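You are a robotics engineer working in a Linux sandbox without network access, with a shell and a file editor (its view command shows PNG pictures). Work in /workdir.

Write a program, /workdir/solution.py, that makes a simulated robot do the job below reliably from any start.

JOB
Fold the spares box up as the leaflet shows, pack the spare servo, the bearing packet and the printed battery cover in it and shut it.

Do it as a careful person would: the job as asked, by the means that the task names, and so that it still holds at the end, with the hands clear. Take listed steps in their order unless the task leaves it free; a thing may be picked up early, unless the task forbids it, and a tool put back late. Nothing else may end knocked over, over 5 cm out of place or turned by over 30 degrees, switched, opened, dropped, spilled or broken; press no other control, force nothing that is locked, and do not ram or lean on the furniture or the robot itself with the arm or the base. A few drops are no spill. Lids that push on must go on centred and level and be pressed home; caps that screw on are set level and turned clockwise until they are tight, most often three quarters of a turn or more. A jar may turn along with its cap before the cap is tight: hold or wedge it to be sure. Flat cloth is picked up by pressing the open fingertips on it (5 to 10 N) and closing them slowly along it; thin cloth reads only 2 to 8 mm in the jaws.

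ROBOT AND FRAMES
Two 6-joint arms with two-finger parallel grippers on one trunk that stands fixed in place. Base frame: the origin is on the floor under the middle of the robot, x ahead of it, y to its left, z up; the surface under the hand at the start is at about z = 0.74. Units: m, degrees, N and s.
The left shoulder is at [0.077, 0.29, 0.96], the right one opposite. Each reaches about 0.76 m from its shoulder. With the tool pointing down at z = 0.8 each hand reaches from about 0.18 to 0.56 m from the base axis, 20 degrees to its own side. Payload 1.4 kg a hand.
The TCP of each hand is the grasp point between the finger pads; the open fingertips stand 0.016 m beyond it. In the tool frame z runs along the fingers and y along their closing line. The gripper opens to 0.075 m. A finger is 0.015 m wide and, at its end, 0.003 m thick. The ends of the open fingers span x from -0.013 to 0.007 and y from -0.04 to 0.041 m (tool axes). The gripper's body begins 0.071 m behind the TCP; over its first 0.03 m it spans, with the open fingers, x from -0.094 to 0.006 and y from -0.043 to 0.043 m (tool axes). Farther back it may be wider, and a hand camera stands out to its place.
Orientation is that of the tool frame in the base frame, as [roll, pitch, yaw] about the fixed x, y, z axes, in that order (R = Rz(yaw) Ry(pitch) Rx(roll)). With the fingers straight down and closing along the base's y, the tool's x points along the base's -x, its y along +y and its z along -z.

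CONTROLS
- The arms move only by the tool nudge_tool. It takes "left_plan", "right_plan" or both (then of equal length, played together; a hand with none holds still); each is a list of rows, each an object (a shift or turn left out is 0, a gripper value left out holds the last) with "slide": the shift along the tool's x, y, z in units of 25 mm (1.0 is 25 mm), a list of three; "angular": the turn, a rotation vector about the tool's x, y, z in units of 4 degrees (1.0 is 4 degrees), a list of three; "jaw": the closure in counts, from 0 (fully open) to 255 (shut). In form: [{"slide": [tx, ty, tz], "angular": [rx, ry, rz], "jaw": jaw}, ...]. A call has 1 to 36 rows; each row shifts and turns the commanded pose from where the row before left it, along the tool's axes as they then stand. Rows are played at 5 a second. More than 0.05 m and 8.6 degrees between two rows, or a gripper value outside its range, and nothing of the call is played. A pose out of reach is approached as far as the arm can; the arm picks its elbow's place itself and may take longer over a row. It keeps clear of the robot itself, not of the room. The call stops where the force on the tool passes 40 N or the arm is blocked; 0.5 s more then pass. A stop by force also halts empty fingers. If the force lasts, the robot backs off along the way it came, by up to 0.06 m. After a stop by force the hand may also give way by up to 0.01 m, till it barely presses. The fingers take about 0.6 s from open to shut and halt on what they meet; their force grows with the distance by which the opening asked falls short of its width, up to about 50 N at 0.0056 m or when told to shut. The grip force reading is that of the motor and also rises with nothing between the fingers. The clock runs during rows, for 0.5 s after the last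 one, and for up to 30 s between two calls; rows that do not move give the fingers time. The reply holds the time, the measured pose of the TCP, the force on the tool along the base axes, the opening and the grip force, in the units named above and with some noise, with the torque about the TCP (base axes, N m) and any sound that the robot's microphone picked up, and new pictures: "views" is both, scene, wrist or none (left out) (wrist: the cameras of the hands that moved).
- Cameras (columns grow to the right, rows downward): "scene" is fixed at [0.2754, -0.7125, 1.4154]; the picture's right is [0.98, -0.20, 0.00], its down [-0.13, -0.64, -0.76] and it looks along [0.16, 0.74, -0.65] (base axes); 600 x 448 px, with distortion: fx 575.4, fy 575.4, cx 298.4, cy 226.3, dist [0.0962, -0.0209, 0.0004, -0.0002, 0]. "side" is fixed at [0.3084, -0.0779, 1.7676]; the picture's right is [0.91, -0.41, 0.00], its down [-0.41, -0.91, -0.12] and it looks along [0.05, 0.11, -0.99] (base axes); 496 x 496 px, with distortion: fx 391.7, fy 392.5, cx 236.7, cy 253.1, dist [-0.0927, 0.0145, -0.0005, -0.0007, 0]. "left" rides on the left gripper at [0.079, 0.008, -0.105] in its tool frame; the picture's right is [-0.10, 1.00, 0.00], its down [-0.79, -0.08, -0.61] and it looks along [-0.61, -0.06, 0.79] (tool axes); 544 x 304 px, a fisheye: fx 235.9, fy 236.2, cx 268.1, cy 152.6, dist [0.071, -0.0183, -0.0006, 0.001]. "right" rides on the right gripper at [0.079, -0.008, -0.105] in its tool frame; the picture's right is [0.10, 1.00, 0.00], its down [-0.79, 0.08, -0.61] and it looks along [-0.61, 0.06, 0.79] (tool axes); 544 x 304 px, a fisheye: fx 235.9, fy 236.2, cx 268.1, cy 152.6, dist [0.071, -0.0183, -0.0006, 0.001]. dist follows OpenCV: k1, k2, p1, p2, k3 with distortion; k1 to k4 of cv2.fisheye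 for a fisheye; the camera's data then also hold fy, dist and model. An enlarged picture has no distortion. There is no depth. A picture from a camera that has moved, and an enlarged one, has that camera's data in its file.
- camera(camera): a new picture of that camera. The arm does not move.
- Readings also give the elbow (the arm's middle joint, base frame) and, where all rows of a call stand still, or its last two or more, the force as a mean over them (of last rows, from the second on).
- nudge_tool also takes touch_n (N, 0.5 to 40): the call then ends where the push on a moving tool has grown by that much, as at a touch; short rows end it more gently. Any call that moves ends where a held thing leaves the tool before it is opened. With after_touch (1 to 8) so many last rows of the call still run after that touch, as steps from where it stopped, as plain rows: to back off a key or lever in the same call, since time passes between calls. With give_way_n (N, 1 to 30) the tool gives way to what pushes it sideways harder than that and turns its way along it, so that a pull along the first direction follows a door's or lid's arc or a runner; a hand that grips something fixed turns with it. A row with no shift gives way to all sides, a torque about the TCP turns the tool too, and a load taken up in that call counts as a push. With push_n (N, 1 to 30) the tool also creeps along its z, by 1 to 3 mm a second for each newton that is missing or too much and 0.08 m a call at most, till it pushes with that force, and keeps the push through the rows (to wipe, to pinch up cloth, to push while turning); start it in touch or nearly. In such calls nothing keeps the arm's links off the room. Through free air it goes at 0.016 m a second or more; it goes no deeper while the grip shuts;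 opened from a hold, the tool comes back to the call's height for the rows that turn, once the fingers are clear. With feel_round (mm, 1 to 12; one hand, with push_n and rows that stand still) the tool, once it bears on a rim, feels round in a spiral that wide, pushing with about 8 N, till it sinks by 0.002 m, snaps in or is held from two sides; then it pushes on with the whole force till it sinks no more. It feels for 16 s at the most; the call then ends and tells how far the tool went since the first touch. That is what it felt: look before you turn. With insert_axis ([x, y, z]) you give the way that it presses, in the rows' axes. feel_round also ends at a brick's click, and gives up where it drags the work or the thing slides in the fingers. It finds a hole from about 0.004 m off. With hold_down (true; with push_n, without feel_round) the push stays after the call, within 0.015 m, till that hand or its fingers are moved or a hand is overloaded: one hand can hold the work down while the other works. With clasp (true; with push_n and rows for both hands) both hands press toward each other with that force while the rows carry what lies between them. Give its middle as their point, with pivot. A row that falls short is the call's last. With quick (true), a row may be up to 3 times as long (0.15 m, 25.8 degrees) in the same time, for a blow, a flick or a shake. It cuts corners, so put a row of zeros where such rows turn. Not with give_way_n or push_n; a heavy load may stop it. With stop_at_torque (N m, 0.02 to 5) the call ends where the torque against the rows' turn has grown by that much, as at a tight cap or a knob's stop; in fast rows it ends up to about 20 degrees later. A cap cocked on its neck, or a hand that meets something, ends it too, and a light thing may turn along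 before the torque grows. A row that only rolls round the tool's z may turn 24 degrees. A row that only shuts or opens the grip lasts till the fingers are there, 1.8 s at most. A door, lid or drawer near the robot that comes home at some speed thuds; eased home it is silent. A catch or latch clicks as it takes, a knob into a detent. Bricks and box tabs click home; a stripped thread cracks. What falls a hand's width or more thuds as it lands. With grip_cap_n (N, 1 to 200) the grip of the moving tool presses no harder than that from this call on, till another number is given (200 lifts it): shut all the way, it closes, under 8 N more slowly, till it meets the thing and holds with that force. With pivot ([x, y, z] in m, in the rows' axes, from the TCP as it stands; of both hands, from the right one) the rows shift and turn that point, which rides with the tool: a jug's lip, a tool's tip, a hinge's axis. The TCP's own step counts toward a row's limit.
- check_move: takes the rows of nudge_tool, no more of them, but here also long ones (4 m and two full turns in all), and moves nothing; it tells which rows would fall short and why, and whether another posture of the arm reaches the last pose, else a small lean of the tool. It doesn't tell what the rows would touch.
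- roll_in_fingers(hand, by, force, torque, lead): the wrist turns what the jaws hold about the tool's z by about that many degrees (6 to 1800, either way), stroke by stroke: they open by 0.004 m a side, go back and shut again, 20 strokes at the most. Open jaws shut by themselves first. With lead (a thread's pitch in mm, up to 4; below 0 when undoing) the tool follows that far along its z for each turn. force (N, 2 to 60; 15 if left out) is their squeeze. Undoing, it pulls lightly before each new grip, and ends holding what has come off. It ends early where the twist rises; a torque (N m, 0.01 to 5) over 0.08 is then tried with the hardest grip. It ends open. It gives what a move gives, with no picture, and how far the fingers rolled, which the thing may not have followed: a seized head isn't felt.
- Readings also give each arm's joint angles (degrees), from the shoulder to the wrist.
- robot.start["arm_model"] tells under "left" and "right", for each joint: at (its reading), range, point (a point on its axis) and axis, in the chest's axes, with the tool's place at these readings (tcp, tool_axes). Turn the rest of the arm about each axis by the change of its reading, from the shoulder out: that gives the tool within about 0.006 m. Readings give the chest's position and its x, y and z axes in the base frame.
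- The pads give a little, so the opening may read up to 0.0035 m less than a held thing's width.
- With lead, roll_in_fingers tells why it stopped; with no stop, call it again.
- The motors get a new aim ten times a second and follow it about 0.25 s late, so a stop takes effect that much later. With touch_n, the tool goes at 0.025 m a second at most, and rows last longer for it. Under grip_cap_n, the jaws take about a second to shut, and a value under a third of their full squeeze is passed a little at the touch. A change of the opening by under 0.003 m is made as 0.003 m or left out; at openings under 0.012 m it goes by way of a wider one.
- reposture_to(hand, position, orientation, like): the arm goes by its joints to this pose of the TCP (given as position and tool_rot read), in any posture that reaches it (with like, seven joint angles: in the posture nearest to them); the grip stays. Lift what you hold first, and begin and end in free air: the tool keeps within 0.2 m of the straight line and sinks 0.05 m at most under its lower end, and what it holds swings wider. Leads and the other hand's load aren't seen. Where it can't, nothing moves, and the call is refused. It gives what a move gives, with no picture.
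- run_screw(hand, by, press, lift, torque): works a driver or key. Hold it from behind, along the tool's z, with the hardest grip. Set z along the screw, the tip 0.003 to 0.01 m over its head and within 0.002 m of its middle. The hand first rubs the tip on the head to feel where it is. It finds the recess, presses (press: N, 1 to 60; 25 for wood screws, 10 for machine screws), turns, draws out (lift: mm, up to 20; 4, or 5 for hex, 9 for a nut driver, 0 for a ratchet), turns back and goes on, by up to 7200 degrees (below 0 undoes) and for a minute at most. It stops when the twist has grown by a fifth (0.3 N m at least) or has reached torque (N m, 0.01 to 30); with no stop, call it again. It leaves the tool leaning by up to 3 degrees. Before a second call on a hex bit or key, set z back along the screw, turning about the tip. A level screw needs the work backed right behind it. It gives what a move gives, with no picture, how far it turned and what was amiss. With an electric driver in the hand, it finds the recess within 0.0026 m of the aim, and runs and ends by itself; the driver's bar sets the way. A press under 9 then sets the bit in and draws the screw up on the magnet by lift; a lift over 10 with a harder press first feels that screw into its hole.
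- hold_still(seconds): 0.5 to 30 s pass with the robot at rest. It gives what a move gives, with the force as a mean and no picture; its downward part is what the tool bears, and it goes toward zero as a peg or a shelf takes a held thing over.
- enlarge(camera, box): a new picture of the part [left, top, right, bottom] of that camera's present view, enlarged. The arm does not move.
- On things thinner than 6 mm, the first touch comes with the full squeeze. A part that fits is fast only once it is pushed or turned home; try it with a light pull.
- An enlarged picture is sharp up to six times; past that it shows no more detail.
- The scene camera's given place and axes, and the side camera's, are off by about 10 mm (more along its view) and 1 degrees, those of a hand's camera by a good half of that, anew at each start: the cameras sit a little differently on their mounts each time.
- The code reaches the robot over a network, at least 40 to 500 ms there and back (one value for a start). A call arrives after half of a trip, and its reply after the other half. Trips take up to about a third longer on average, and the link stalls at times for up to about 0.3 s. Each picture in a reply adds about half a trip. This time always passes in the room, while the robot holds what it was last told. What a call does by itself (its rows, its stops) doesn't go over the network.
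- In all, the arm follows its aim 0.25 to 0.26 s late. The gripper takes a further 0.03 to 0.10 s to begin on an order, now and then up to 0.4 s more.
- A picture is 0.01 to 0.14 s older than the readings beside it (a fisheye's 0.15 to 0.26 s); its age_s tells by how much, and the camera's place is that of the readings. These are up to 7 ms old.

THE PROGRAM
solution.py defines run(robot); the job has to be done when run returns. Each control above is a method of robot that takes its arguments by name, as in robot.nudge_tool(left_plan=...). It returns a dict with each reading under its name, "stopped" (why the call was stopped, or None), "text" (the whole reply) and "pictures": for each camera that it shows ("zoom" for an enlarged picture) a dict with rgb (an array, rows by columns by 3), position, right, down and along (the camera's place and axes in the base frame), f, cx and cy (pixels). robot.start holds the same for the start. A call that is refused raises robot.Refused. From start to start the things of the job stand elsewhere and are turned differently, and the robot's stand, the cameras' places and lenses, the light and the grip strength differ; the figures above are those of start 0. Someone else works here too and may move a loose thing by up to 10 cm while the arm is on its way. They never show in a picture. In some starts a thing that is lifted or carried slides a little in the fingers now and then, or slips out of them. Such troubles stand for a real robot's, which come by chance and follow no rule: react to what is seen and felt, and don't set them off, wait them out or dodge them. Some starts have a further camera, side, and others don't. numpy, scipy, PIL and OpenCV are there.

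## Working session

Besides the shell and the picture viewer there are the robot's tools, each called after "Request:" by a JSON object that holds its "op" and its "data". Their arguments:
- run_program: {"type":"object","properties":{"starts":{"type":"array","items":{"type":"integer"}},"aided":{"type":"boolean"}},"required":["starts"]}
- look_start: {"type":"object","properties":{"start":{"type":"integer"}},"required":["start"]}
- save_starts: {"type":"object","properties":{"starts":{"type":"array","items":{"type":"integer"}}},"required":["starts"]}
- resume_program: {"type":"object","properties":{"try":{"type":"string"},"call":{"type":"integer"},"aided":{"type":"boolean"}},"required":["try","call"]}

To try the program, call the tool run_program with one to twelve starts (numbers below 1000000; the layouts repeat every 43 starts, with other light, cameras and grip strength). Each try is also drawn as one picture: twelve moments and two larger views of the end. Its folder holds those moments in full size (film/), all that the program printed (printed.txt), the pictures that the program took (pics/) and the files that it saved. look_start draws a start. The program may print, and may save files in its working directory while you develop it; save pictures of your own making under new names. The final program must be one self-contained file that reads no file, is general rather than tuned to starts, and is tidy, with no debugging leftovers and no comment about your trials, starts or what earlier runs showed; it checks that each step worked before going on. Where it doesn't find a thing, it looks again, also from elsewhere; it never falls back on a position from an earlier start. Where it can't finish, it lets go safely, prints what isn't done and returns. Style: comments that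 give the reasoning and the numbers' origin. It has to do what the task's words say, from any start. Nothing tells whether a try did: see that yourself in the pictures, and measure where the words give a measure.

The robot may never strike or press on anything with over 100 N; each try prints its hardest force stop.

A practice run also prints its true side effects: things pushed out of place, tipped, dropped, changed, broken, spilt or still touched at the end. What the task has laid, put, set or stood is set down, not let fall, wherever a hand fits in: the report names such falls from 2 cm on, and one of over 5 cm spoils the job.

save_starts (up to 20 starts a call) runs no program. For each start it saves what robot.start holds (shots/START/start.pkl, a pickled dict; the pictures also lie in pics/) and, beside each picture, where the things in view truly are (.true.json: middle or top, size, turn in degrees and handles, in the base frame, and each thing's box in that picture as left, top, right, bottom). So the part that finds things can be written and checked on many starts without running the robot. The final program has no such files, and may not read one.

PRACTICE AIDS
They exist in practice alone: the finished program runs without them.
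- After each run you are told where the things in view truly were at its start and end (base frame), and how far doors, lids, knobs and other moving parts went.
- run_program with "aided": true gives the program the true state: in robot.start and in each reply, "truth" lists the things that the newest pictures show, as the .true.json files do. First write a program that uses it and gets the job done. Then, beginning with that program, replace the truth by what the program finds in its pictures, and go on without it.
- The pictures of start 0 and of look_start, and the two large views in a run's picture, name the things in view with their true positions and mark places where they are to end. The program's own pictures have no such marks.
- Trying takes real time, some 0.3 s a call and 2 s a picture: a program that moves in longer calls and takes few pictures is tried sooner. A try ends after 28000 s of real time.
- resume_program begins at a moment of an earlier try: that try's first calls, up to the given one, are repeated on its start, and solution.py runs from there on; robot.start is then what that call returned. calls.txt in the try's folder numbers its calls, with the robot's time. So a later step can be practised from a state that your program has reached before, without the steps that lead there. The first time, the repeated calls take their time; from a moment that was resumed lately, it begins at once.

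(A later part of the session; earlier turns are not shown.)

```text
truly, at the start (base frame, m): spares box middle [0.373, -0.063, 0.741], turned -122.0 degrees; spare servo middle [0.27, 0.148, 0.75], turned 41.0 degrees; spares box inside top [0.374, -0.063, 0.742], turned -122.0 degrees; bearing packet middle [0.512, 0.093, 0.749], turned -178.0 degrees; printed battery cover middle [0.311, -0.278, 0.749], turned 148.0 degrees; spares box right back ear middle [0.388, -0.205, 0.741], turned to 0.0 degrees (shut 90.0, open 0.0); spares box right side middle [0.313, -0.159, 0.741], turned to -0.0 degrees (shut 90.0, open 0.0); spares box right lid wing middle [0.47, -0.244, 0.741], turned to 0.0 degrees (shut 90.0, open 0.0); spares box back wall middle [0.448, -0.11, 0.741], turned to -0.0 degrees (shut 90.0, open 0.0); red plug middle [0.385, -0.362, 0.746], turned -90.0 degrees; black strap reel middle [0.35, 0.5, 0.755], turned -90.0 degrees; spares box lid middle [0.521, -0.155, 0.741], turned to -0.0 degrees (shut 90.0, open 0.0); spares box right front ear middle [0.238, -0.111, 0.741], turned to -0.0 degrees (shut 90.0, open 0.0); orange plug middle [0.295, -0.362, 0.746], turned -90.0 degrees; spares box front wall middle [0.297, -0.015, 0.741], turned to -0.0 degrees (shut 90.0, open 0.0); spares box lid flap middle [0.59, -0.198, 0.741], turned to -0.0 degrees (shut 90.0, open 0.0)
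truly, at the end (base frame, m): spares box middle [0.378, 0.006, 0.741], turned -89.0 degrees; spare servo middle [0.378, 0.057, 0.752], turned 0.0 degrees; spares box inside top [0.379, 0.006, 0.742], turned -89.0 degrees; bearing packet middle [0.379, 0.008, 0.751], turned -179.0 degrees; printed battery cover middle [0.383, -0.041, 0.751], turned 90.0 degrees; orange plug middle [0.295, -0.362, 0.746], turned -90.0 degrees; white tray middle [0.415, 0.305, 0.758], turned -90.0 degrees; red plug middle [0.385, -0.362, 0.746], turned -90.0 degrees; spares box left side middle [0.376, 0.091, 0.768], turned to 91.2 degrees (shut 90.0, open 0.0); spares box left lid wing middle [0.379, 0.086, 0.774], turned to 94.6 degrees (shut 90.0, open 0.0); spares box right side middle [0.38, -0.08, 0.768], turned to 90.4 degrees (shut 90.0, open 0.0); spares box right lid wing middle [0.382, -0.075, 0.774], turned to 95.1 degrees (shut 90.0, open 0.0); spares box left front ear middle [0.317, 0.061, 0.767], turned to 89.6 degrees (shut 90.0, open 0.0); spares box right front ear middle [0.319, -0.052, 0.768], turned to 89.6 degrees (shut 90.0, open 0.0); yellow plug middle [0.25, -0.482, 0.746], turned -90.0 degrees; blue plug middle [0.34, -0.482, 0.746], turned -90.0 degrees
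truly, parts that move: spares box right back ear turns from 90 (shut) to 0 (open) degrees: 0 at the start, -76.3 to 172.1 on the way, 89.8 at the end; spares box right side turns from 90 (shut) to 0 (open) degrees: -0 at the start, -0 to 163.2 on the way, 90.4 at the end; spares box right lid wing turns from 90 (shut) to 0 (open) degrees: 0 at the start, 0 to 172 on the way, 95.1 at the end; spares box back wall turns from 90 (shut) to 0 (open) degrees: -0 at the start, -1.6 to 90.5 on the way, 87.8 at the end; spares box lid turns from 90 (shut) to 0 (open) degrees: -0 at the start, -0.3 to 92.6 on the way, 92.6 at the end; spares box right front ear turns from 90 (shut) to 0 (open) degrees: -0 at the start, -72.5 to 163.1 on the way, 89.6 at the end; spares box front wall turns from 90 (shut) to 0 (open) degrees: -0 at the start, -0.3 to 90.4 on the way, 89.5 at the end; spares box lid flap turns from 90 (shut) to 0 (open) degrees: -0 at the start, -0 to 121.2 on the way, 87.3 at the end

start 49: the program ran to its end; ended at 999 s after 404 calls; force stops 0; side effects: none; picture: runs/076_start49/film.png
truly, at the start (base frame, m): spares box middle [0.373, 0.037, 0.741], turned -91.0 degrees; spare servo middle [0.334, 0.242, 0.75], turned -49.0 degrees; spares box inside top [0.374, 0.037, 0.742], turned -91.0 degrees; bearing packet middle [0.511, 0.222, 0.749], turned 95.0 degrees; printed battery cover middle [0.392, -0.167, 0.749], turned 151.0 degrees; spares box right front ear middle [0.281, -0.074, 0.741], turned to -0.0 degrees (shut 90.0, open 0.0); spares box left front ear middle [0.286, 0.152, 0.741], turned to -0.0 degrees (shut 90.0, open 0.0); spares box left side middle [0.375, 0.15, 0.741], turned to -0.0 degrees (shut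 90.0, open 0.0); spares box right side middle [0.37, -0.076, 0.741], turned to -0.0 degrees (shut 90.0, open 0.0); spares box front wall middle [0.284, 0.039, 0.741], turned to -0.0 degrees (shut 90.0, open 0.0); spares box wall top middle [0.254, 0.04, 0.741], turned to -0.0 degrees (shut 90.0, open 0.0); spares box inner wall middle [0.225, 0.04, 0.741], turned to -0.0 degrees (shut 90.0, open 0.0); spares box left back ear middle [0.464, 0.148, 0.741], turned to 0.0 degrees (shut 90.0, open 0.0); spares box right back ear middle [0.459, -0.077, 0.741], turned to 0.0 degrees (shut 90.0, open 0.0); orange plug middle [0.345, -0.262, 0.746], turned -90.0 degrees; spares box back wall middle [0.462, 0.035, 0.741], turned to -0.0 degrees (shut 90.0, open 0.0)
truly, at the end (base frame, m): spares box middle [0.389, 0.01, 0.741], turned -89.0 degrees; bearing packet middle [0.389, 0.007, 0.751], turned 0.0 degrees; printed battery cover middle [0.396, -0.038, 0.751], turned 91.0 degrees; orange plug middle [0.345, -0.262, 0.746], turned -90.0 degrees; yellow plug middle [0.3, -0.382, 0.746], turned -90.0 degrees; red plug middle [0.435, -0.262, 0.746], turned -90.0 degrees; blue plug middle [0.39, -0.382, 0.746], turned -90.0 degrees; spares box left side middle [0.389, 0.095, 0.768], turned to 90.9 degrees (shut 90.0, open 0.0); spares box left lid wing middle [0.392, 0.091, 0.772], turned to 94.3 degrees (shut 90.0, open 0.0); spares box right side middle [0.39, -0.076, 0.768], turned to 90.4 degrees (shut 90.0, open 0.0); spares box right lid wing middle [0.393, -0.072, 0.772], turned to 92.7 degrees (shut 90.0, open 0.0); spares box left front ear middle [0.329, 0.066, 0.767], turned to 89.6 degrees (shut 90.0, open 0.0); white tray middle [0.465, 0.405, 0.758], turned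 -90.0 degrees; spares box wall top middle [0.329, 0.009, 0.795], turned to 86.0 degrees (shut 90.0, open 0.0); spares box left back ear middle [0.449, 0.067, 0.767], turned to 89.6 degrees (shut 90.0, open 0.0); spares box right back ear middle [0.45, -0.046, 0.768], turned to 89.5 degrees (shut 90.0, open 0.0)
truly, parts that move: spares box right front ear turns from 90 (shut) to 0 (open) degrees: -0 at the start, -72.3 to 162.8 on the way, 89.6 at the end; spares box left front ear turns from 90 (shut) to 0 (open) degrees: -0 at the start, -72.2 to 163.2 on the way, 89.6 at the end; spares box left side turns from 90 (shut) to 0 (open) degrees: -0 at the start, -0 to 162.9 on the way, 90.9 at the end; spares box right side turns from 90 (shut) to 0 (open) degrees: -0 at the start, -0 to 163 on the way, 90.4 at the end; spares box front wall turns from 90 (shut) to 0 (open) degrees: -0 at the start, -0.1 to 90.4 on the way, 89.5 at the end; spares box wall top turns from 90 (shut) to 0 (open) degrees: -0 at the start, -0 to 87.6 on the way, 86 at the end; spares box inner wall turns from 90 (shut) to 0 (open) degrees: -0 at the start, -0 to 108.4 on the way, 93.2 at the end; spares box left back ear turns from 90 (shut) to 0 (open) degrees: 0 at the start, -75.2 to 172.1 on the way, 89.6 at the end

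start 19: the program ran to its end; ended at 801 s after 371 calls; force stops 0; side effects: none; picture: runs/076_start19/film.png
truly, at the start (base frame, m): spares box middle [0.408, -0.087, 0.741], turned -66.0 degrees; spare servo middle [0.241, 0.122, 0.75], turned 26.0 degrees; spares box inside top [0.409, -0.086, 0.742], turned -66.0 degrees; bearing packet middle [0.507, 0.135, 0.749], turned 111.0 degrees; printed battery cover middle [0.393, -0.267, 0.75], turned 41.0 degrees; spares box front wall middle [0.327, -0.124, 0.741], turned to -0.0 degrees (shut 90.0, open 0.0); spares box wall top middle [0.3, -0.136, 0.741], turned to 0.0 degrees (shut 90.0, open 0.0); spares box right front ear middle [0.374, -0.226, 0.741], turned to -0.0 degrees (shut 90.0, open 0.0); spares box inner wall middle [0.274, -0.148, 0.741], turned to 0.0 degrees (shut 90.0, open 0.0); spares box right side middle [0.455, -0.19, 0.741], turned to -0.0 degrees (shut 90.0, open 0.0); spares box left front ear middle [0.281, -0.021, 0.741], turned to -0.0 degrees (shut 90.0, open 0.0); spares box left side middle [0.362, 0.016, 0.741], turned to -0.0 degrees (shut 90.0, open 0.0); spares box back wall middle [0.49, -0.05, 0.741], turned to -0.0 degrees (shut 90.0, open 0.0); spares box right back ear middle [0.536, -0.153, 0.741], turned to 0.0 degrees (shut 90.0, open 0.0); red plug middle [0.385, -0.362, 0.746], turned -90.0 degrees; spares box left back ear middle [0.442, 0.053, 0.741], turned to 0.0 degrees (shut 90.0, open 0.0)
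truly, at the end (base frame, m): spares box middle [0.37, -0.043, 0.741], turned -90.0 degrees; spare servo middle [0.24, 0.137, 0.75], turned 0.0 degrees; spares box inside top [0.371, -0.043, 0.742], turned -90.0 degrees; bearing packet middle [0.48, 0.143, 0.749], turned 180.0 degrees; printed battery cover middle [0.394, -0.29, 0.749], turned 90.0 degrees; spares box left side middle [0.371, 0.043, 0.768], turned to 90.8 degrees (shut 90.0, open 0.0); spares box left back ear middle [0.429, 0.014, 0.767], turned to 92.2 degrees (shut 90.0, open 0.0); orange plug middle [0.295, -0.362, 0.746], turned -90.0 degrees; spares box left lid wing middle [0.549, 0.059, 0.741], turned to 0.8 degrees (shut 90.0, open 0.0); white tray middle [0.415, 0.305, 0.758], turned -90.0 degrees; red plug middle [0.385, -0.362, 0.746], turned -90.0 degrees; spares box left front ear middle [0.311, 0.014, 0.767], turned to 89.6 degrees (shut 90.0, open 0.0); spares box right side middle [0.37, -0.129, 0.768], turned to 89.2 degrees (shut 90.0, open 0.0); spares box back wall middle [0.459, -0.043, 0.741], turned to -0.1 degrees (shut 90.0, open 0.0); spares box wall top middle [0.31, -0.042, 0.795], turned to 87.3 degrees (shut 90.0, open 0.0); spares box inner wall middle [0.313, -0.042, 0.769], turned to 91.9 degrees (shut 90.0, open 0.0)
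truly, parts that move: spares box front wall turns from 90 (shut) to 0 (open) degrees: -0 at the start, -0 to 90.4 on the way, 89.5 at the end; spares box wall top turns from 90 (shut) to 0 (open) degrees: 0 at the start, 0 to 92.5 on the way, 87.3 at the end; spares box right front ear turns from 90 (shut) to 0 (open) degrees: -0 at the start, -72.7 to 162.9 on the way, 89.6 at the end; spares box inner wall turns from 90 (shut) to 0 (open) degrees: 0 at the start, 0 to 108.2 on the way, 91.9 at the end; spares box right side turns from 90 (shut) to 0 (open) degrees: -0 at the start, -0 to 163.1 on the way, 89.2 at the end; spares box left front ear turns from 90 (shut) to 0 (open) degrees: -0 at the start, -72.2 to 163.7 on the way, 89.6 at the end; spares box left side turns from 90 (shut) to 0 (open) degrees: -0 at the start, -0 to 163 on the way, 90.8 at the end; spares box back wall turns from 90 (shut) to 0 (open) degrees: -0 at the start, -1.8 to 1.6 on the way, -0.1 at the end

start 2: the program ran to its end; ended at 1052 s after 438 calls; force stops 0; side effects: none; picture: runs/076_start2/film.png
truly, at the start (base frame, m): spares box middle [0.308, 0.034, 0.741], turned -97.0 degrees; spare servo middle [0.231, 0.191, 0.752], turned -51.0 degrees; spares box inside top [0.309, 0.034, 0.742], turned -97.0 degrees; bearing packet middle [0.33, 0.208, 0.749], turned -26.0 degrees; printed battery cover middle [0.316, -0.186, 0.749], turned -123.0 degrees; spares box right side middle [0.295, -0.078, 0.741], turned to 0.0 degrees (shut 90.0, open 0.0); spares box left side middle [0.321, 0.147, 0.741], turned to -0.0 degrees (shut 90.0, open 0.0); spares box right back ear middle [0.383, -0.088, 0.741], turned to -0.0 degrees (shut 90.0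, open 0.0); spares box left back ear middle [0.409, 0.136, 0.741], turned to 0.0 degrees (shut 90.0, open 0.0); spares box right front ear middle [0.206, -0.067, 0.741], turned to 0.0 degrees (shut 90.0, open 0.0); spares box left front ear middle [0.233, 0.157, 0.741], turned to -0.0 degrees (shut 90.0, open 0.0); spares box back wall middle [0.397, 0.024, 0.741], turned to -0.0 degrees (shut 90.0, open 0.0); spares box right lid wing middle [0.473, -0.088, 0.741], turned to 0.0 degrees (shut 90.0, open 0.0); white tray middle [0.365, 0.355, 0.758], turned -90.0 degrees; spares box front wall middle [0.219, 0.045, 0.741], turned to -0.0 degrees (shut 90.0, open 0.0); spares box left lid wing middle [0.497, 0.116, 0.741], turned to -0.0 degrees (shut 90.0, open 0.0)
truly, at the end (base frame, m): spares box middle [0.378, 0.001, 0.741], turned -92.0 degrees; spare servo middle [0.384, 0.049, 0.752], turned -3.0 degrees; spares box inside top [0.379, 0.001, 0.742], turned -92.0 degrees; bearing packet middle [0.38, 0.005, 0.751], turned 179.0 degrees; printed battery cover middle [0.382, -0.045, 0.751], turned -93.0 degrees; orange plug middle [0.245, -0.312, 0.746], turned -90.0 degrees; red plug middle [0.335, -0.312, 0.746], turned -90.0 degrees; white tray middle [0.365, 0.355, 0.758], turned -90.0 degrees; blue plug middle [0.29, -0.432, 0.746], turned -90.0 degrees; yellow plug middle [0.2, -0.432, 0.746], turned -90.0 degrees; spares box left side middle [0.381, 0.088, 0.768], turned to 89.3 degrees (shut 90.0, open 0.0); spares box left lid wing middle [0.383, 0.082, 0.775], turned to 94.3 degrees (shut 90.0, open 0.0); spares box left front ear middle [0.32, 0.061, 0.768], turned to 89.6 degrees (shut 90.0, open 0.0); spares box right side middle [0.374, -0.084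, 0.768], turned to 90.5 degrees (shut 90.0, open 0.0); spares box right lid wing middle [0.377, -0.079, 0.775], turned to 95.0 degrees (shut 90.0, open 0.0); spares box right front ear middle [0.316, -0.053, 0.768], turned to 89.6 degrees (shut 90.0, open 0.0)
truly, parts that move: spares box right side turns from 90 (shut) to 0 (open) degrees: 0 at the start, 0 to 162.9 on the way, 90.5 at the end; spares box left side turns from 90 (shut) to 0 (open) degrees: -0 at the start, -0 to 162.9 on the way, 89.3 at the end; spares box right back ear turns from 90 (shut) to 0 (open) degrees: -0 at the start, -72.4 to 172.1 on the way, 89.5 at the end; spares box left back ear turns from 90 (shut) to 0 (open) degrees: 0 at the start, -74.5 to 172 on the way, 89.5 at the end; spares box right front ear turns from 90 (shut) to 0 (open) degrees: 0 at the start, -71.5 to 163.3 on the way, 89.6 at the end; spares box left front ear turns from 90 (shut) to 0 (open) degrees: -0 at the start, -71.9 to 163 on the way, 89.6 at the end; spares box back wall turns from 90 (shut) to 0 (open) degrees: -0 at the start, -1.8 to 90.4 on the way, 87.8 at the end; spares box right lid wing turns from 90 (shut) to 0 (open) degrees: 0 at the start, 0 to 172 on the way, 95 at the end

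start 5: the program ran to its end; ended at 1220 s after 433 calls; force stops 0; side effects: none; picture: runs/076_start5/film.png
truly, at the start (base frame, m): spares box middle [0.477, -0.084, 0.741], turned -96.0 degrees; spare servo middle [0.356, 0.074, 0.75], turned -107.0 degrees; spares box inside top [0.478, -0.085, 0.742], turned -96.0 degrees; bearing packet middle [0.542, 0.099, 0.749], turned -104.0 degrees; printed battery cover middle [0.466, -0.293, 0.749], turned -123.0 degrees; spares box left front ear middle [0.401, 0.037, 0.741], turned to -0.0 degrees (shut 90.0, open 0.0); spares box inner wall middle [0.33, -0.068, 0.741], turned to -0.0 degrees (shut 90.0, open 0.0); spares box wall top middle [0.359, -0.071, 0.741], turned to -0.0 degrees (shut 90.0, open 0.0); spares box left side middle [0.49, 0.028, 0.741], turned to -0.0 degrees (shut 90.0, open 0.0); spares box right front ear middle [0.376, -0.187, 0.741], turned to -0.0 degrees (shut 90.0, open 0.0); spares box front wall middle [0.388, -0.075, 0.741], turned to -0.0 degrees (shut 90.0, open 0.0); spares box right side middle [0.465, -0.197, 0.741], turned to -0.0 degrees (shut 90.0, open 0.0); white tray middle [0.515, 0.255, 0.758], turned -90.0 degrees; spares box left back ear middle [0.577, 0.018, 0.741], turned to 0.0 degrees (shut 90.0, open 0.0); spares box right back ear middle [0.553, -0.206, 0.741], turned to 0.0 degrees (shut 90.0, open 0.0); spares box back wall middle [0.566, -0.094, 0.741], turned to -0.0 degrees (shut 90.0, open 0.0)
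truly, at the end (base frame, m): spares box middle [0.381, -0.049, 0.741], turned -95.0 degrees; spare servo middle [0.386, 0.0, 0.752], turned -6.0 degrees; spares box inside top [0.383, -0.049, 0.742], turned -95.0 degrees; bearing packet middle [0.379, -0.048, 0.751], turned -6.0 degrees; printed battery cover middle [0.382, -0.1, 0.751], turned -94.0 degrees; spares box right lid wing middle [0.376, -0.131, 0.776], turned to 91.1 degrees (shut 90.0, open 0.0); spares box right side middle [0.374, -0.135, 0.768], turned to 90.3 degrees (shut 90.0, open 0.0); spares box right front ear middle [0.317, -0.1, 0.768], turned to 89.6 degrees (shut 90.0, open 0.0); orange plug middle [0.395, -0.412, 0.746], turned -90.0 degrees; spares box wall top middle [0.321, -0.044, 0.795], turned to 86.8 degrees (shut 90.0, open 0.0); spares box right back ear middle [0.435, -0.111, 0.768], turned to 90.7 degrees (shut 90.0, open 0.0); white tray middle [0.515, 0.255, 0.758], turned -90.0 degrees; spares box lid flap middle [0.328, -0.044, 0.774], turned to 88.6 degrees (shut 90.0, open 0.0); spares box lid middle [0.387, -0.05, 0.796], turned to 91.1 degrees (shut 90.0, open 0.0); spares box inner wall middle [0.324, -0.044, 0.769], turned to 92.4 degrees (shut 90.0, open 0.0); spares box front wall middle [0.319, -0.044, 0.768], turned to 89.5 degrees (shut 90.0, open 0.0)
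truly, parts that move: spares box left front ear turns from 90 (shut) to 0 (open) degrees: -0 at the start, -71.7 to 163.8 on the way, 89.6 at the end; spares box inner wall turns from 90 (shut) to 0 (open) degrees: -0 at the start, -0 to 107.8 on the way, 92.4 at the end; spares box wall top turns from 90 (shut) to 0 (open) degrees: -0 at the start, -0 to 88.3 on the way, 86.8 at the end; spares box left side turns from 90 (shut) to 0 (open) degrees: -0 at the start, -0 to 162.9 on the way, 91.2 at the end; spares box right front ear turns from 90 (shut) to 0 (open) degrees: -0 at the start, -60.7 to 162.3 on the way, 89.6 at the end; spares box front wall turns from 90 (shut) to 0 (open) degrees: -0 at the start, -0.5 to 90.4 on the way, 89.5 at the end; spares box right side turns from 90 (shut) to 0 (open) degrees: -0 at the start, -0 to 159.7 on the way, 90.3 at the end; spares box left back ear turns from 90 (shut) to 0 (open) degrees: 0 at the start, -73.2 to 172.1 on the way, 91.4 at the end

start 9: the program ran to its end; ended at 1299 s after 516 calls; force stops 0; side effects: none; picture: runs/076_start9/film.png
truly, at the start (base frame, m): spares box middle [0.466, 0.041, 0.741], turned -115.0 degrees; spare servo middle [0.406, 0.229, 0.751], turned -3.0 degrees; spares box inside top [0.467, 0.041, 0.742], turned -115.0 degrees; bearing packet middle [0.695, 0.123, 0.749], turned -173.0 degrees; printed battery cover middle [0.487, -0.18, 0.749], turned 62.0 degrees; spares box right front ear middle [0.338, -0.023, 0.741], turned to -0.0 degrees (shut 90.0, open 0.0); spares box right side middle [0.418, -0.061, 0.741], turned to -0.0 degrees (shut 90.0, open 0.0); spares box left front ear middle [0.433, 0.181, 0.741], turned to -0.0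 degrees (shut 90.0, open 0.0); spares box inner wall middle [0.332, 0.104, 0.741], turned to -0.0 degrees (shut 90.0, open 0.0); spares box front wall middle [0.385, 0.079, 0.741], turned to -0.0 degrees (shut 90.0, open 0.0); spares box wall top middle [0.359, 0.091, 0.741], turned to -0.0 degrees (shut 90.0, open 0.0); spares box right back ear middle [0.499, -0.098, 0.741], turned to 0.0 degrees (shut 90.0, open 0.0); orange plug middle [0.395, -0.262, 0.746], turned -90.0 degrees; spares box left side middle [0.514, 0.144, 0.741], turned to -0.0 degrees (shut 90.0, open 0.0); spares box back wall middle [0.547, 0.004, 0.741], turned to -0.0 degrees (shut 90.0, open 0.0); red plug middle [0.485, -0.262, 0.746], turned -90.0 degrees
truly, at the end (base frame, m): spares box middle [0.377, 0.014, 0.741], turned -90.0 degrees; spares box inside top [0.379, 0.014, 0.742], turned -90.0 degrees; bearing packet middle [0.38, 0.016, 0.751], turned -179.0 degrees; printed battery cover middle [0.38, -0.029, 0.751], turned 92.0 degrees; orange plug middle [0.395, -0.262, 0.746], turned -90.0 degrees; yellow plug middle [0.35, -0.382, 0.746], turned -90.0 degrees; spares box left side middle [0.377, 0.1, 0.768], turned to 91.2 degrees (shut 90.0, open 0.0); spares box left lid wing middle [0.38, 0.095, 0.774], turned to 95.2 degrees (shut 90.0, open 0.0); spares box left front ear middle [0.317, 0.07, 0.767], turned to 89.6 degrees (shut 90.0, open 0.0); blue plug middle [0.44, -0.382, 0.746], turned -90.0 degrees; red plug middle [0.485, -0.262, 0.746], turned -90.0 degrees; spares box right side middle [0.378, -0.071, 0.768], turned to 90.5 degrees (shut 90.0, open 0.0); spares box right lid wing middle [0.38, -0.066, 0.774], turned to 95.2 degrees (shut 90.0, open 0.0);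 spares box right front ear middle [0.318, -0.042, 0.768], turned to 89.6 degrees (shut 90.0, open 0.0); spares box wall top middle [0.317, 0.014, 0.795], turned to 87.4 degrees (shut 90.0, open 0.0); spares box left back ear middle [0.437, 0.071, 0.767], turned to 89.6 degrees (shut 90.0, open 0.0)
truly, parts that move: spares box right front ear turns from 90 (shut) to 0 (open) degrees: -0 at the start, -72 to 164.2 on the way, 89.6 at the end; spares box right side turns from 90 (shut) to 0 (open) degrees: -0 at the start, -0 to 163 on the way, 90.5 at the end; spares box left front ear turns from 90 (shut) to 0 (open) degrees: -0 at the start, -72.1 to 162.2 on the way, 89.6 at the end; spares box inner wall turns from 90 (shut) to 0 (open) degrees: -0 at the start, -0 to 107.4 on the way, 91.9 at the end; spares box front wall turns from 90 (shut) to 0 (open) degrees: -0 at the start, -0.4 to 90.4 on the way, 89.5 at the end; spares box wall top turns from 90 (shut) to 0 (open) degrees: -0 at the start, -0 to 91.2 on the way, 87.4 at the end; spares box right back ear turns from 90 (shut) to 0 (open) degrees: 0 at the start, -74.8 to 169.9 on the way, 89.5 at the end; spares box left side turns from 90 (shut) to 0 (open) degrees: -0 at the start, -0 to 163 on the way, 91.2 at the end
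```

```bash
cd /workdir && ./lp 1 076 | cut -c1-260 | head -120
```

```text
# runs/076_start10 6 strokes, 26 looks, cal:22 sides:105 ears:191 tipped:200 front:223 flap:356 wings:386 open:403 packed:487 shut:516 
215 light |R[-60 -46 20] w6 F[0 -1 8]
 NOTE 217 heard: click, click
== shut 516 t=1247.8 [1 0 3] [0 0 0]
DONE
real 1861
# runs/076_start12 7 strokes, 25 looks, cal:22 sides:111 ears:205 tipped:214 front:237 flap:268 wings:303 open:320 packed:379 shut:408 
229 light db[2 1 0] |R[-63 -46 21] w6 F[-1 -1 6]
 NOTE 231 heard: click, click
315 wall db[1 3 0] |L[15 82 27] w1 F[-1 1 1]
 REACH 316 left miss 7 elbow 59 q[23 63 60 86 72 26]
316 tipped bk84 db[-54 -4 4] t84 |L[25 86 51] lag[-2 3 -7] w1 F[1 1 8]
 REACH 317 left miss 7 elbow 58 q[41 28 141 -29 123 32]
== shut 408 t=966.2 [-3 4 -1] [4 -1 0]
DONE
real 1478
# runs/076_start15 7 strokes, 23 looks, cal:22 sides:74 ears:160 tipped:169 front:192 flap:223 wings:258 open:275 packed:333 shut:362 
184 light bk-1 db[2 2 1] |R[-62 -48 20] w6 F[2 0 8]
 NOTE 186 heard: click, click
== shut 362 t=937.9 [0 0 0] [4 3 -3]
DONE
real 1403
# runs/076_start18 6 strokes, 27 looks, cal:22 sides:110 ears:204 tipped:213 front:239 flap:270 wings:312 open:329 packed:417 shut:446 
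224 roll 150 fr90 in46 top99 |R[-51 -46 26] w28 F[0 0 3]
 NOTE 225 stopped in row 3 (right hand): the held thing left the tool; the commanded pose is now the 
229 light db[2 1 0] |R[-63 -46 19] w6 F[-1 -2 9]
 NOTE 231 heard: click, click
== shut 446 t=1132.4 [-1 0 -1] [1 -2 1]
DONE
real 1726
# runs/076_start19 8 strokes, 12 looks, cal:22 sides:153 ears:239 tipped:248 front:271 
263 light bk-1 db[3 0 1] |R[-62 -45 21] w6 F[2 0 7]
 NOTE 265 heard: click, click
371 packet [483 142] 0 e[2 -2]-1
FAILED the bearing packet is in the way
real 1128
# runs/076_start2 6 strokes, 27 looks, cal:22 sides:106 ears:200 tipped:209 front:232 flap:263 wings:293 open:310 packed:390 shut:438 
224 light db[3 2 0] |R[-60 -48 14] w6 F[-2 -1 12]
 NOTE 226 heard: click, click
305 wall Rs90 |R[21 -87 26] lag[-2 1 4] w1 F[0 1 1]
 REACH 306 right miss 8 elbow 59 q[25 65 57 86 73 23]
306 tipped bk82 db[-52 0 -1] t82 |R[26 -84 46] lag[-9 -2 -2] w1 F[2 1 8]
 REACH 307 right miss 8 elbow 58 q[42 29 139 -30 121 29]
== shut 438 t=1052.3 [-2 -1 1] [-2 1 -2]
DONE
real 1649
# runs/076_start4 6 strokes, 26 looks, cal:22 sides:103 ears:189 tipped:198 front:243 flap:293 wings:323 open:340 packed:428 shut:457 
228 roll 150 fr90 in46 top102 |R[-51 -44 25] w26 F[2 0 4]
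 NOTE 229 stopped in row 3 (right hand): the held thing left the tool; the commanded pose is now the 
233 light |R[-61 -44 20] w6 F[1 0 5]
 NOTE 235 heard: click, click
335 wall |L[19 85 28] w1 F[1 -2 0]
 REACH 336 left miss 6 elbow 58 q[24 65 58 86 74 25]
336 tipped bk84 db[-55 -2 3] t84 |L[27 84 49] lag[-6 3 -5] w1 F[4 0 8]
 REACH 337 left miss 6 elbow 58 q[42 29 140 -31 124 30]
== shut 457 t=1031.7 [2 -1 1] [-1 0 -1]
DONE
real 1615
# runs/076_start49 6 strokes, 26 looks, cal:22 sides:87 ears:181 tipped:190 front:213 flap:244 wings:298 open:315 packed:375 shut:404 
205 light |R[-61 -47 17] w6 F[0 0 9]
 NOTE 207 heard: click, click
== shut 404 t=999.0 [2 1 -2] [0 3 1]
DONE
real 1543
# runs/076_start5 6 strokes, 27 looks, cal:22 sides:112 ears:198 tipped:207 front:230 flap:280 wings:310 open:327 packed:385 shut:433 
222 light db[1 3 0] |R[-59 -50 19] w6 F[-1 0 10]
 NOTE 224 heard: click, click
357 set down |L[2 47 11] w40 F[-1 -1 2]
 REACH 359 left miss 17 elbow 30 q[46 65 34 84 98 43]
== shut 433 t=1220.2 [1 0 1] [1 0 0]
DONE
real 1753
# runs/076_start56 6 strokes, 26 looks, cal:22 sides:95 ears:189 tipped:198 front:221 flap:291 wings:321 open:338 packed:396 shut:425 
213 light db[2 3 0] |R[-61 -46 18] w6 F[-2 -3 10]
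 NOTE 215 heard: click, click
230 grip |L[92 175 0] lag[2 2 5] w0 F[-2 0 1]
 BACK OFF ['<lambda>', 'shift'] the grip has missed
== shut 425 t=1072.3 [0 0 1] [2 0 -1]
DONE
real 1636
# runs/076_start7 6 strokes, 26 looks, cal:22 sides:168 ears:262 tipped:271 front:298 flap:329 wings:359 open:376 packed:434 shut:463 
282 roll 150 in48 Rs90 top100 |R[-50 -47 23] w28 F[2 0 3]
 NOTE 283 stopped in row 3 (right hand): the held thing left the tool; the commanded pose is now the 
 NOTE 284 stopped in row 1 (right hand): the held thing left the tool; the commanded pose is now the 
288 light Ls89 |R[-60 -48 19] w6 F[0 -1 6]
 NOTE 290 heard: click, click
371 wall Ls91 db[1 7 -1] |L[18 84 26] lag[0 -4 4] w1 F[0 0 1]
 REACH 372 left miss 5 elbow 57 q[26 65 58 86 76 26]
372 tipped bk84 db[-51 -1 4] t83 |L[27 83 51] lag[-8 2 -7] w1 F[3 1 9]
 REACH 373 left miss 5 elbow 58 q[44 28 141 -31 127 32]
== shut 463 t=1163.7 [-1 -2 0] [-2 0 -1]
DONE
real 1769
# runs/076_start9 6 strokes, 31 looks, cal:22 sides:114 ears:219 tipped:236 front:262 flap:293 wings:342 open:380 packed:468 shut:516 
247 roll 150 fr89 in56 top91 |R[-51 -45 23] w28 F[2 0 3]
 NOTE 248 stopped in row 3 (right hand): the held thing left the tool; the commanded pose is now the 
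252 light |R[-61 -45 19] w6 F[1 0 9]
 NOTE 254 heard: click, click
== shut 516 t=1299.0 [1 2 -1] [-1 1 0]
DONE
real 1924
```

```bash
cd /workdir && sed -n '/== front/,$p' runs/076_start19/log.txt | ./sq | head -80; wc -l src/*.py
```

```text
== front 271 t=680.2 [-1 3 -1] [1 0 0]
276 packet [482 143] 0 e[2 -1]-2
277 shift bearing packet [481.5 143.1] -> [482 150] lean 0
280 grip |L[107 183 2] w37 F[-3 0 2]
284 set down |L[106 190 2] w37 F[4 -1 2]
291 packet [481 145] 2 e[3 -2]1
296 packet [481 144] 0 e[3 -3]-1
297 shift bearing packet [480.7 144.3] -> [482 150] lean 0
300 grip |L[106 184 -1] lag[3 3 6] w38 F[-2 1 2]
304 set down |L[107 188 2] lag[3 4 3] w38 F[0 0 0]
311 packet [481 143] 0 e[2 -2]-1
316 packet [481 143] 0 e[2 -2]-1
317 shift bearing packet [480.7 143.3] -> [482 150] lean 0
320 grip |L[107 181 1] lag[2 5 4] w37 F[0 0 1]
324 set down |L[108 189 2] w37 F[1 0 1]
331 packet [482 143] 0 e[2 -3]-1
336 packet [482 143] 0 e[2 -3]-1
337 shift bearing packet [481.9 143.4] -> [482 150] lean 0
340 grip |L[108 182 1] lag[2 4 4] w37 F[-3 0 2]
344 set down |L[107 187 1] lag[3 5 4] w37 F[-1 0 3]
351 packet [482 142] 0 e[2 -2]-1
356 packet [481 142] 0 e[2 -2]-1
357 shift bearing packet [480.8 142.4] -> [482 150] lean 0
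360 grip |L[107 180 1] lag[2 5 4] w37 F[0 -1 2]
364 set down |L[109 187 2] lag[1 6 3] w37 F[0 0 0]
371 packet [483 142] 0 e[2 -2]-1
FAILED the bearing packet is in the way
real 1128
     6 src/0_head.py
   315 src/a_base.py
   174 src/b2_table.py
   117 src/b3_fit.py
   315 src/b_vision.py
   558 src/c_steps.py
   338 src/d_job.py
    16 src/e_run.py
    98 src/z_dev.py
  1937 total
```

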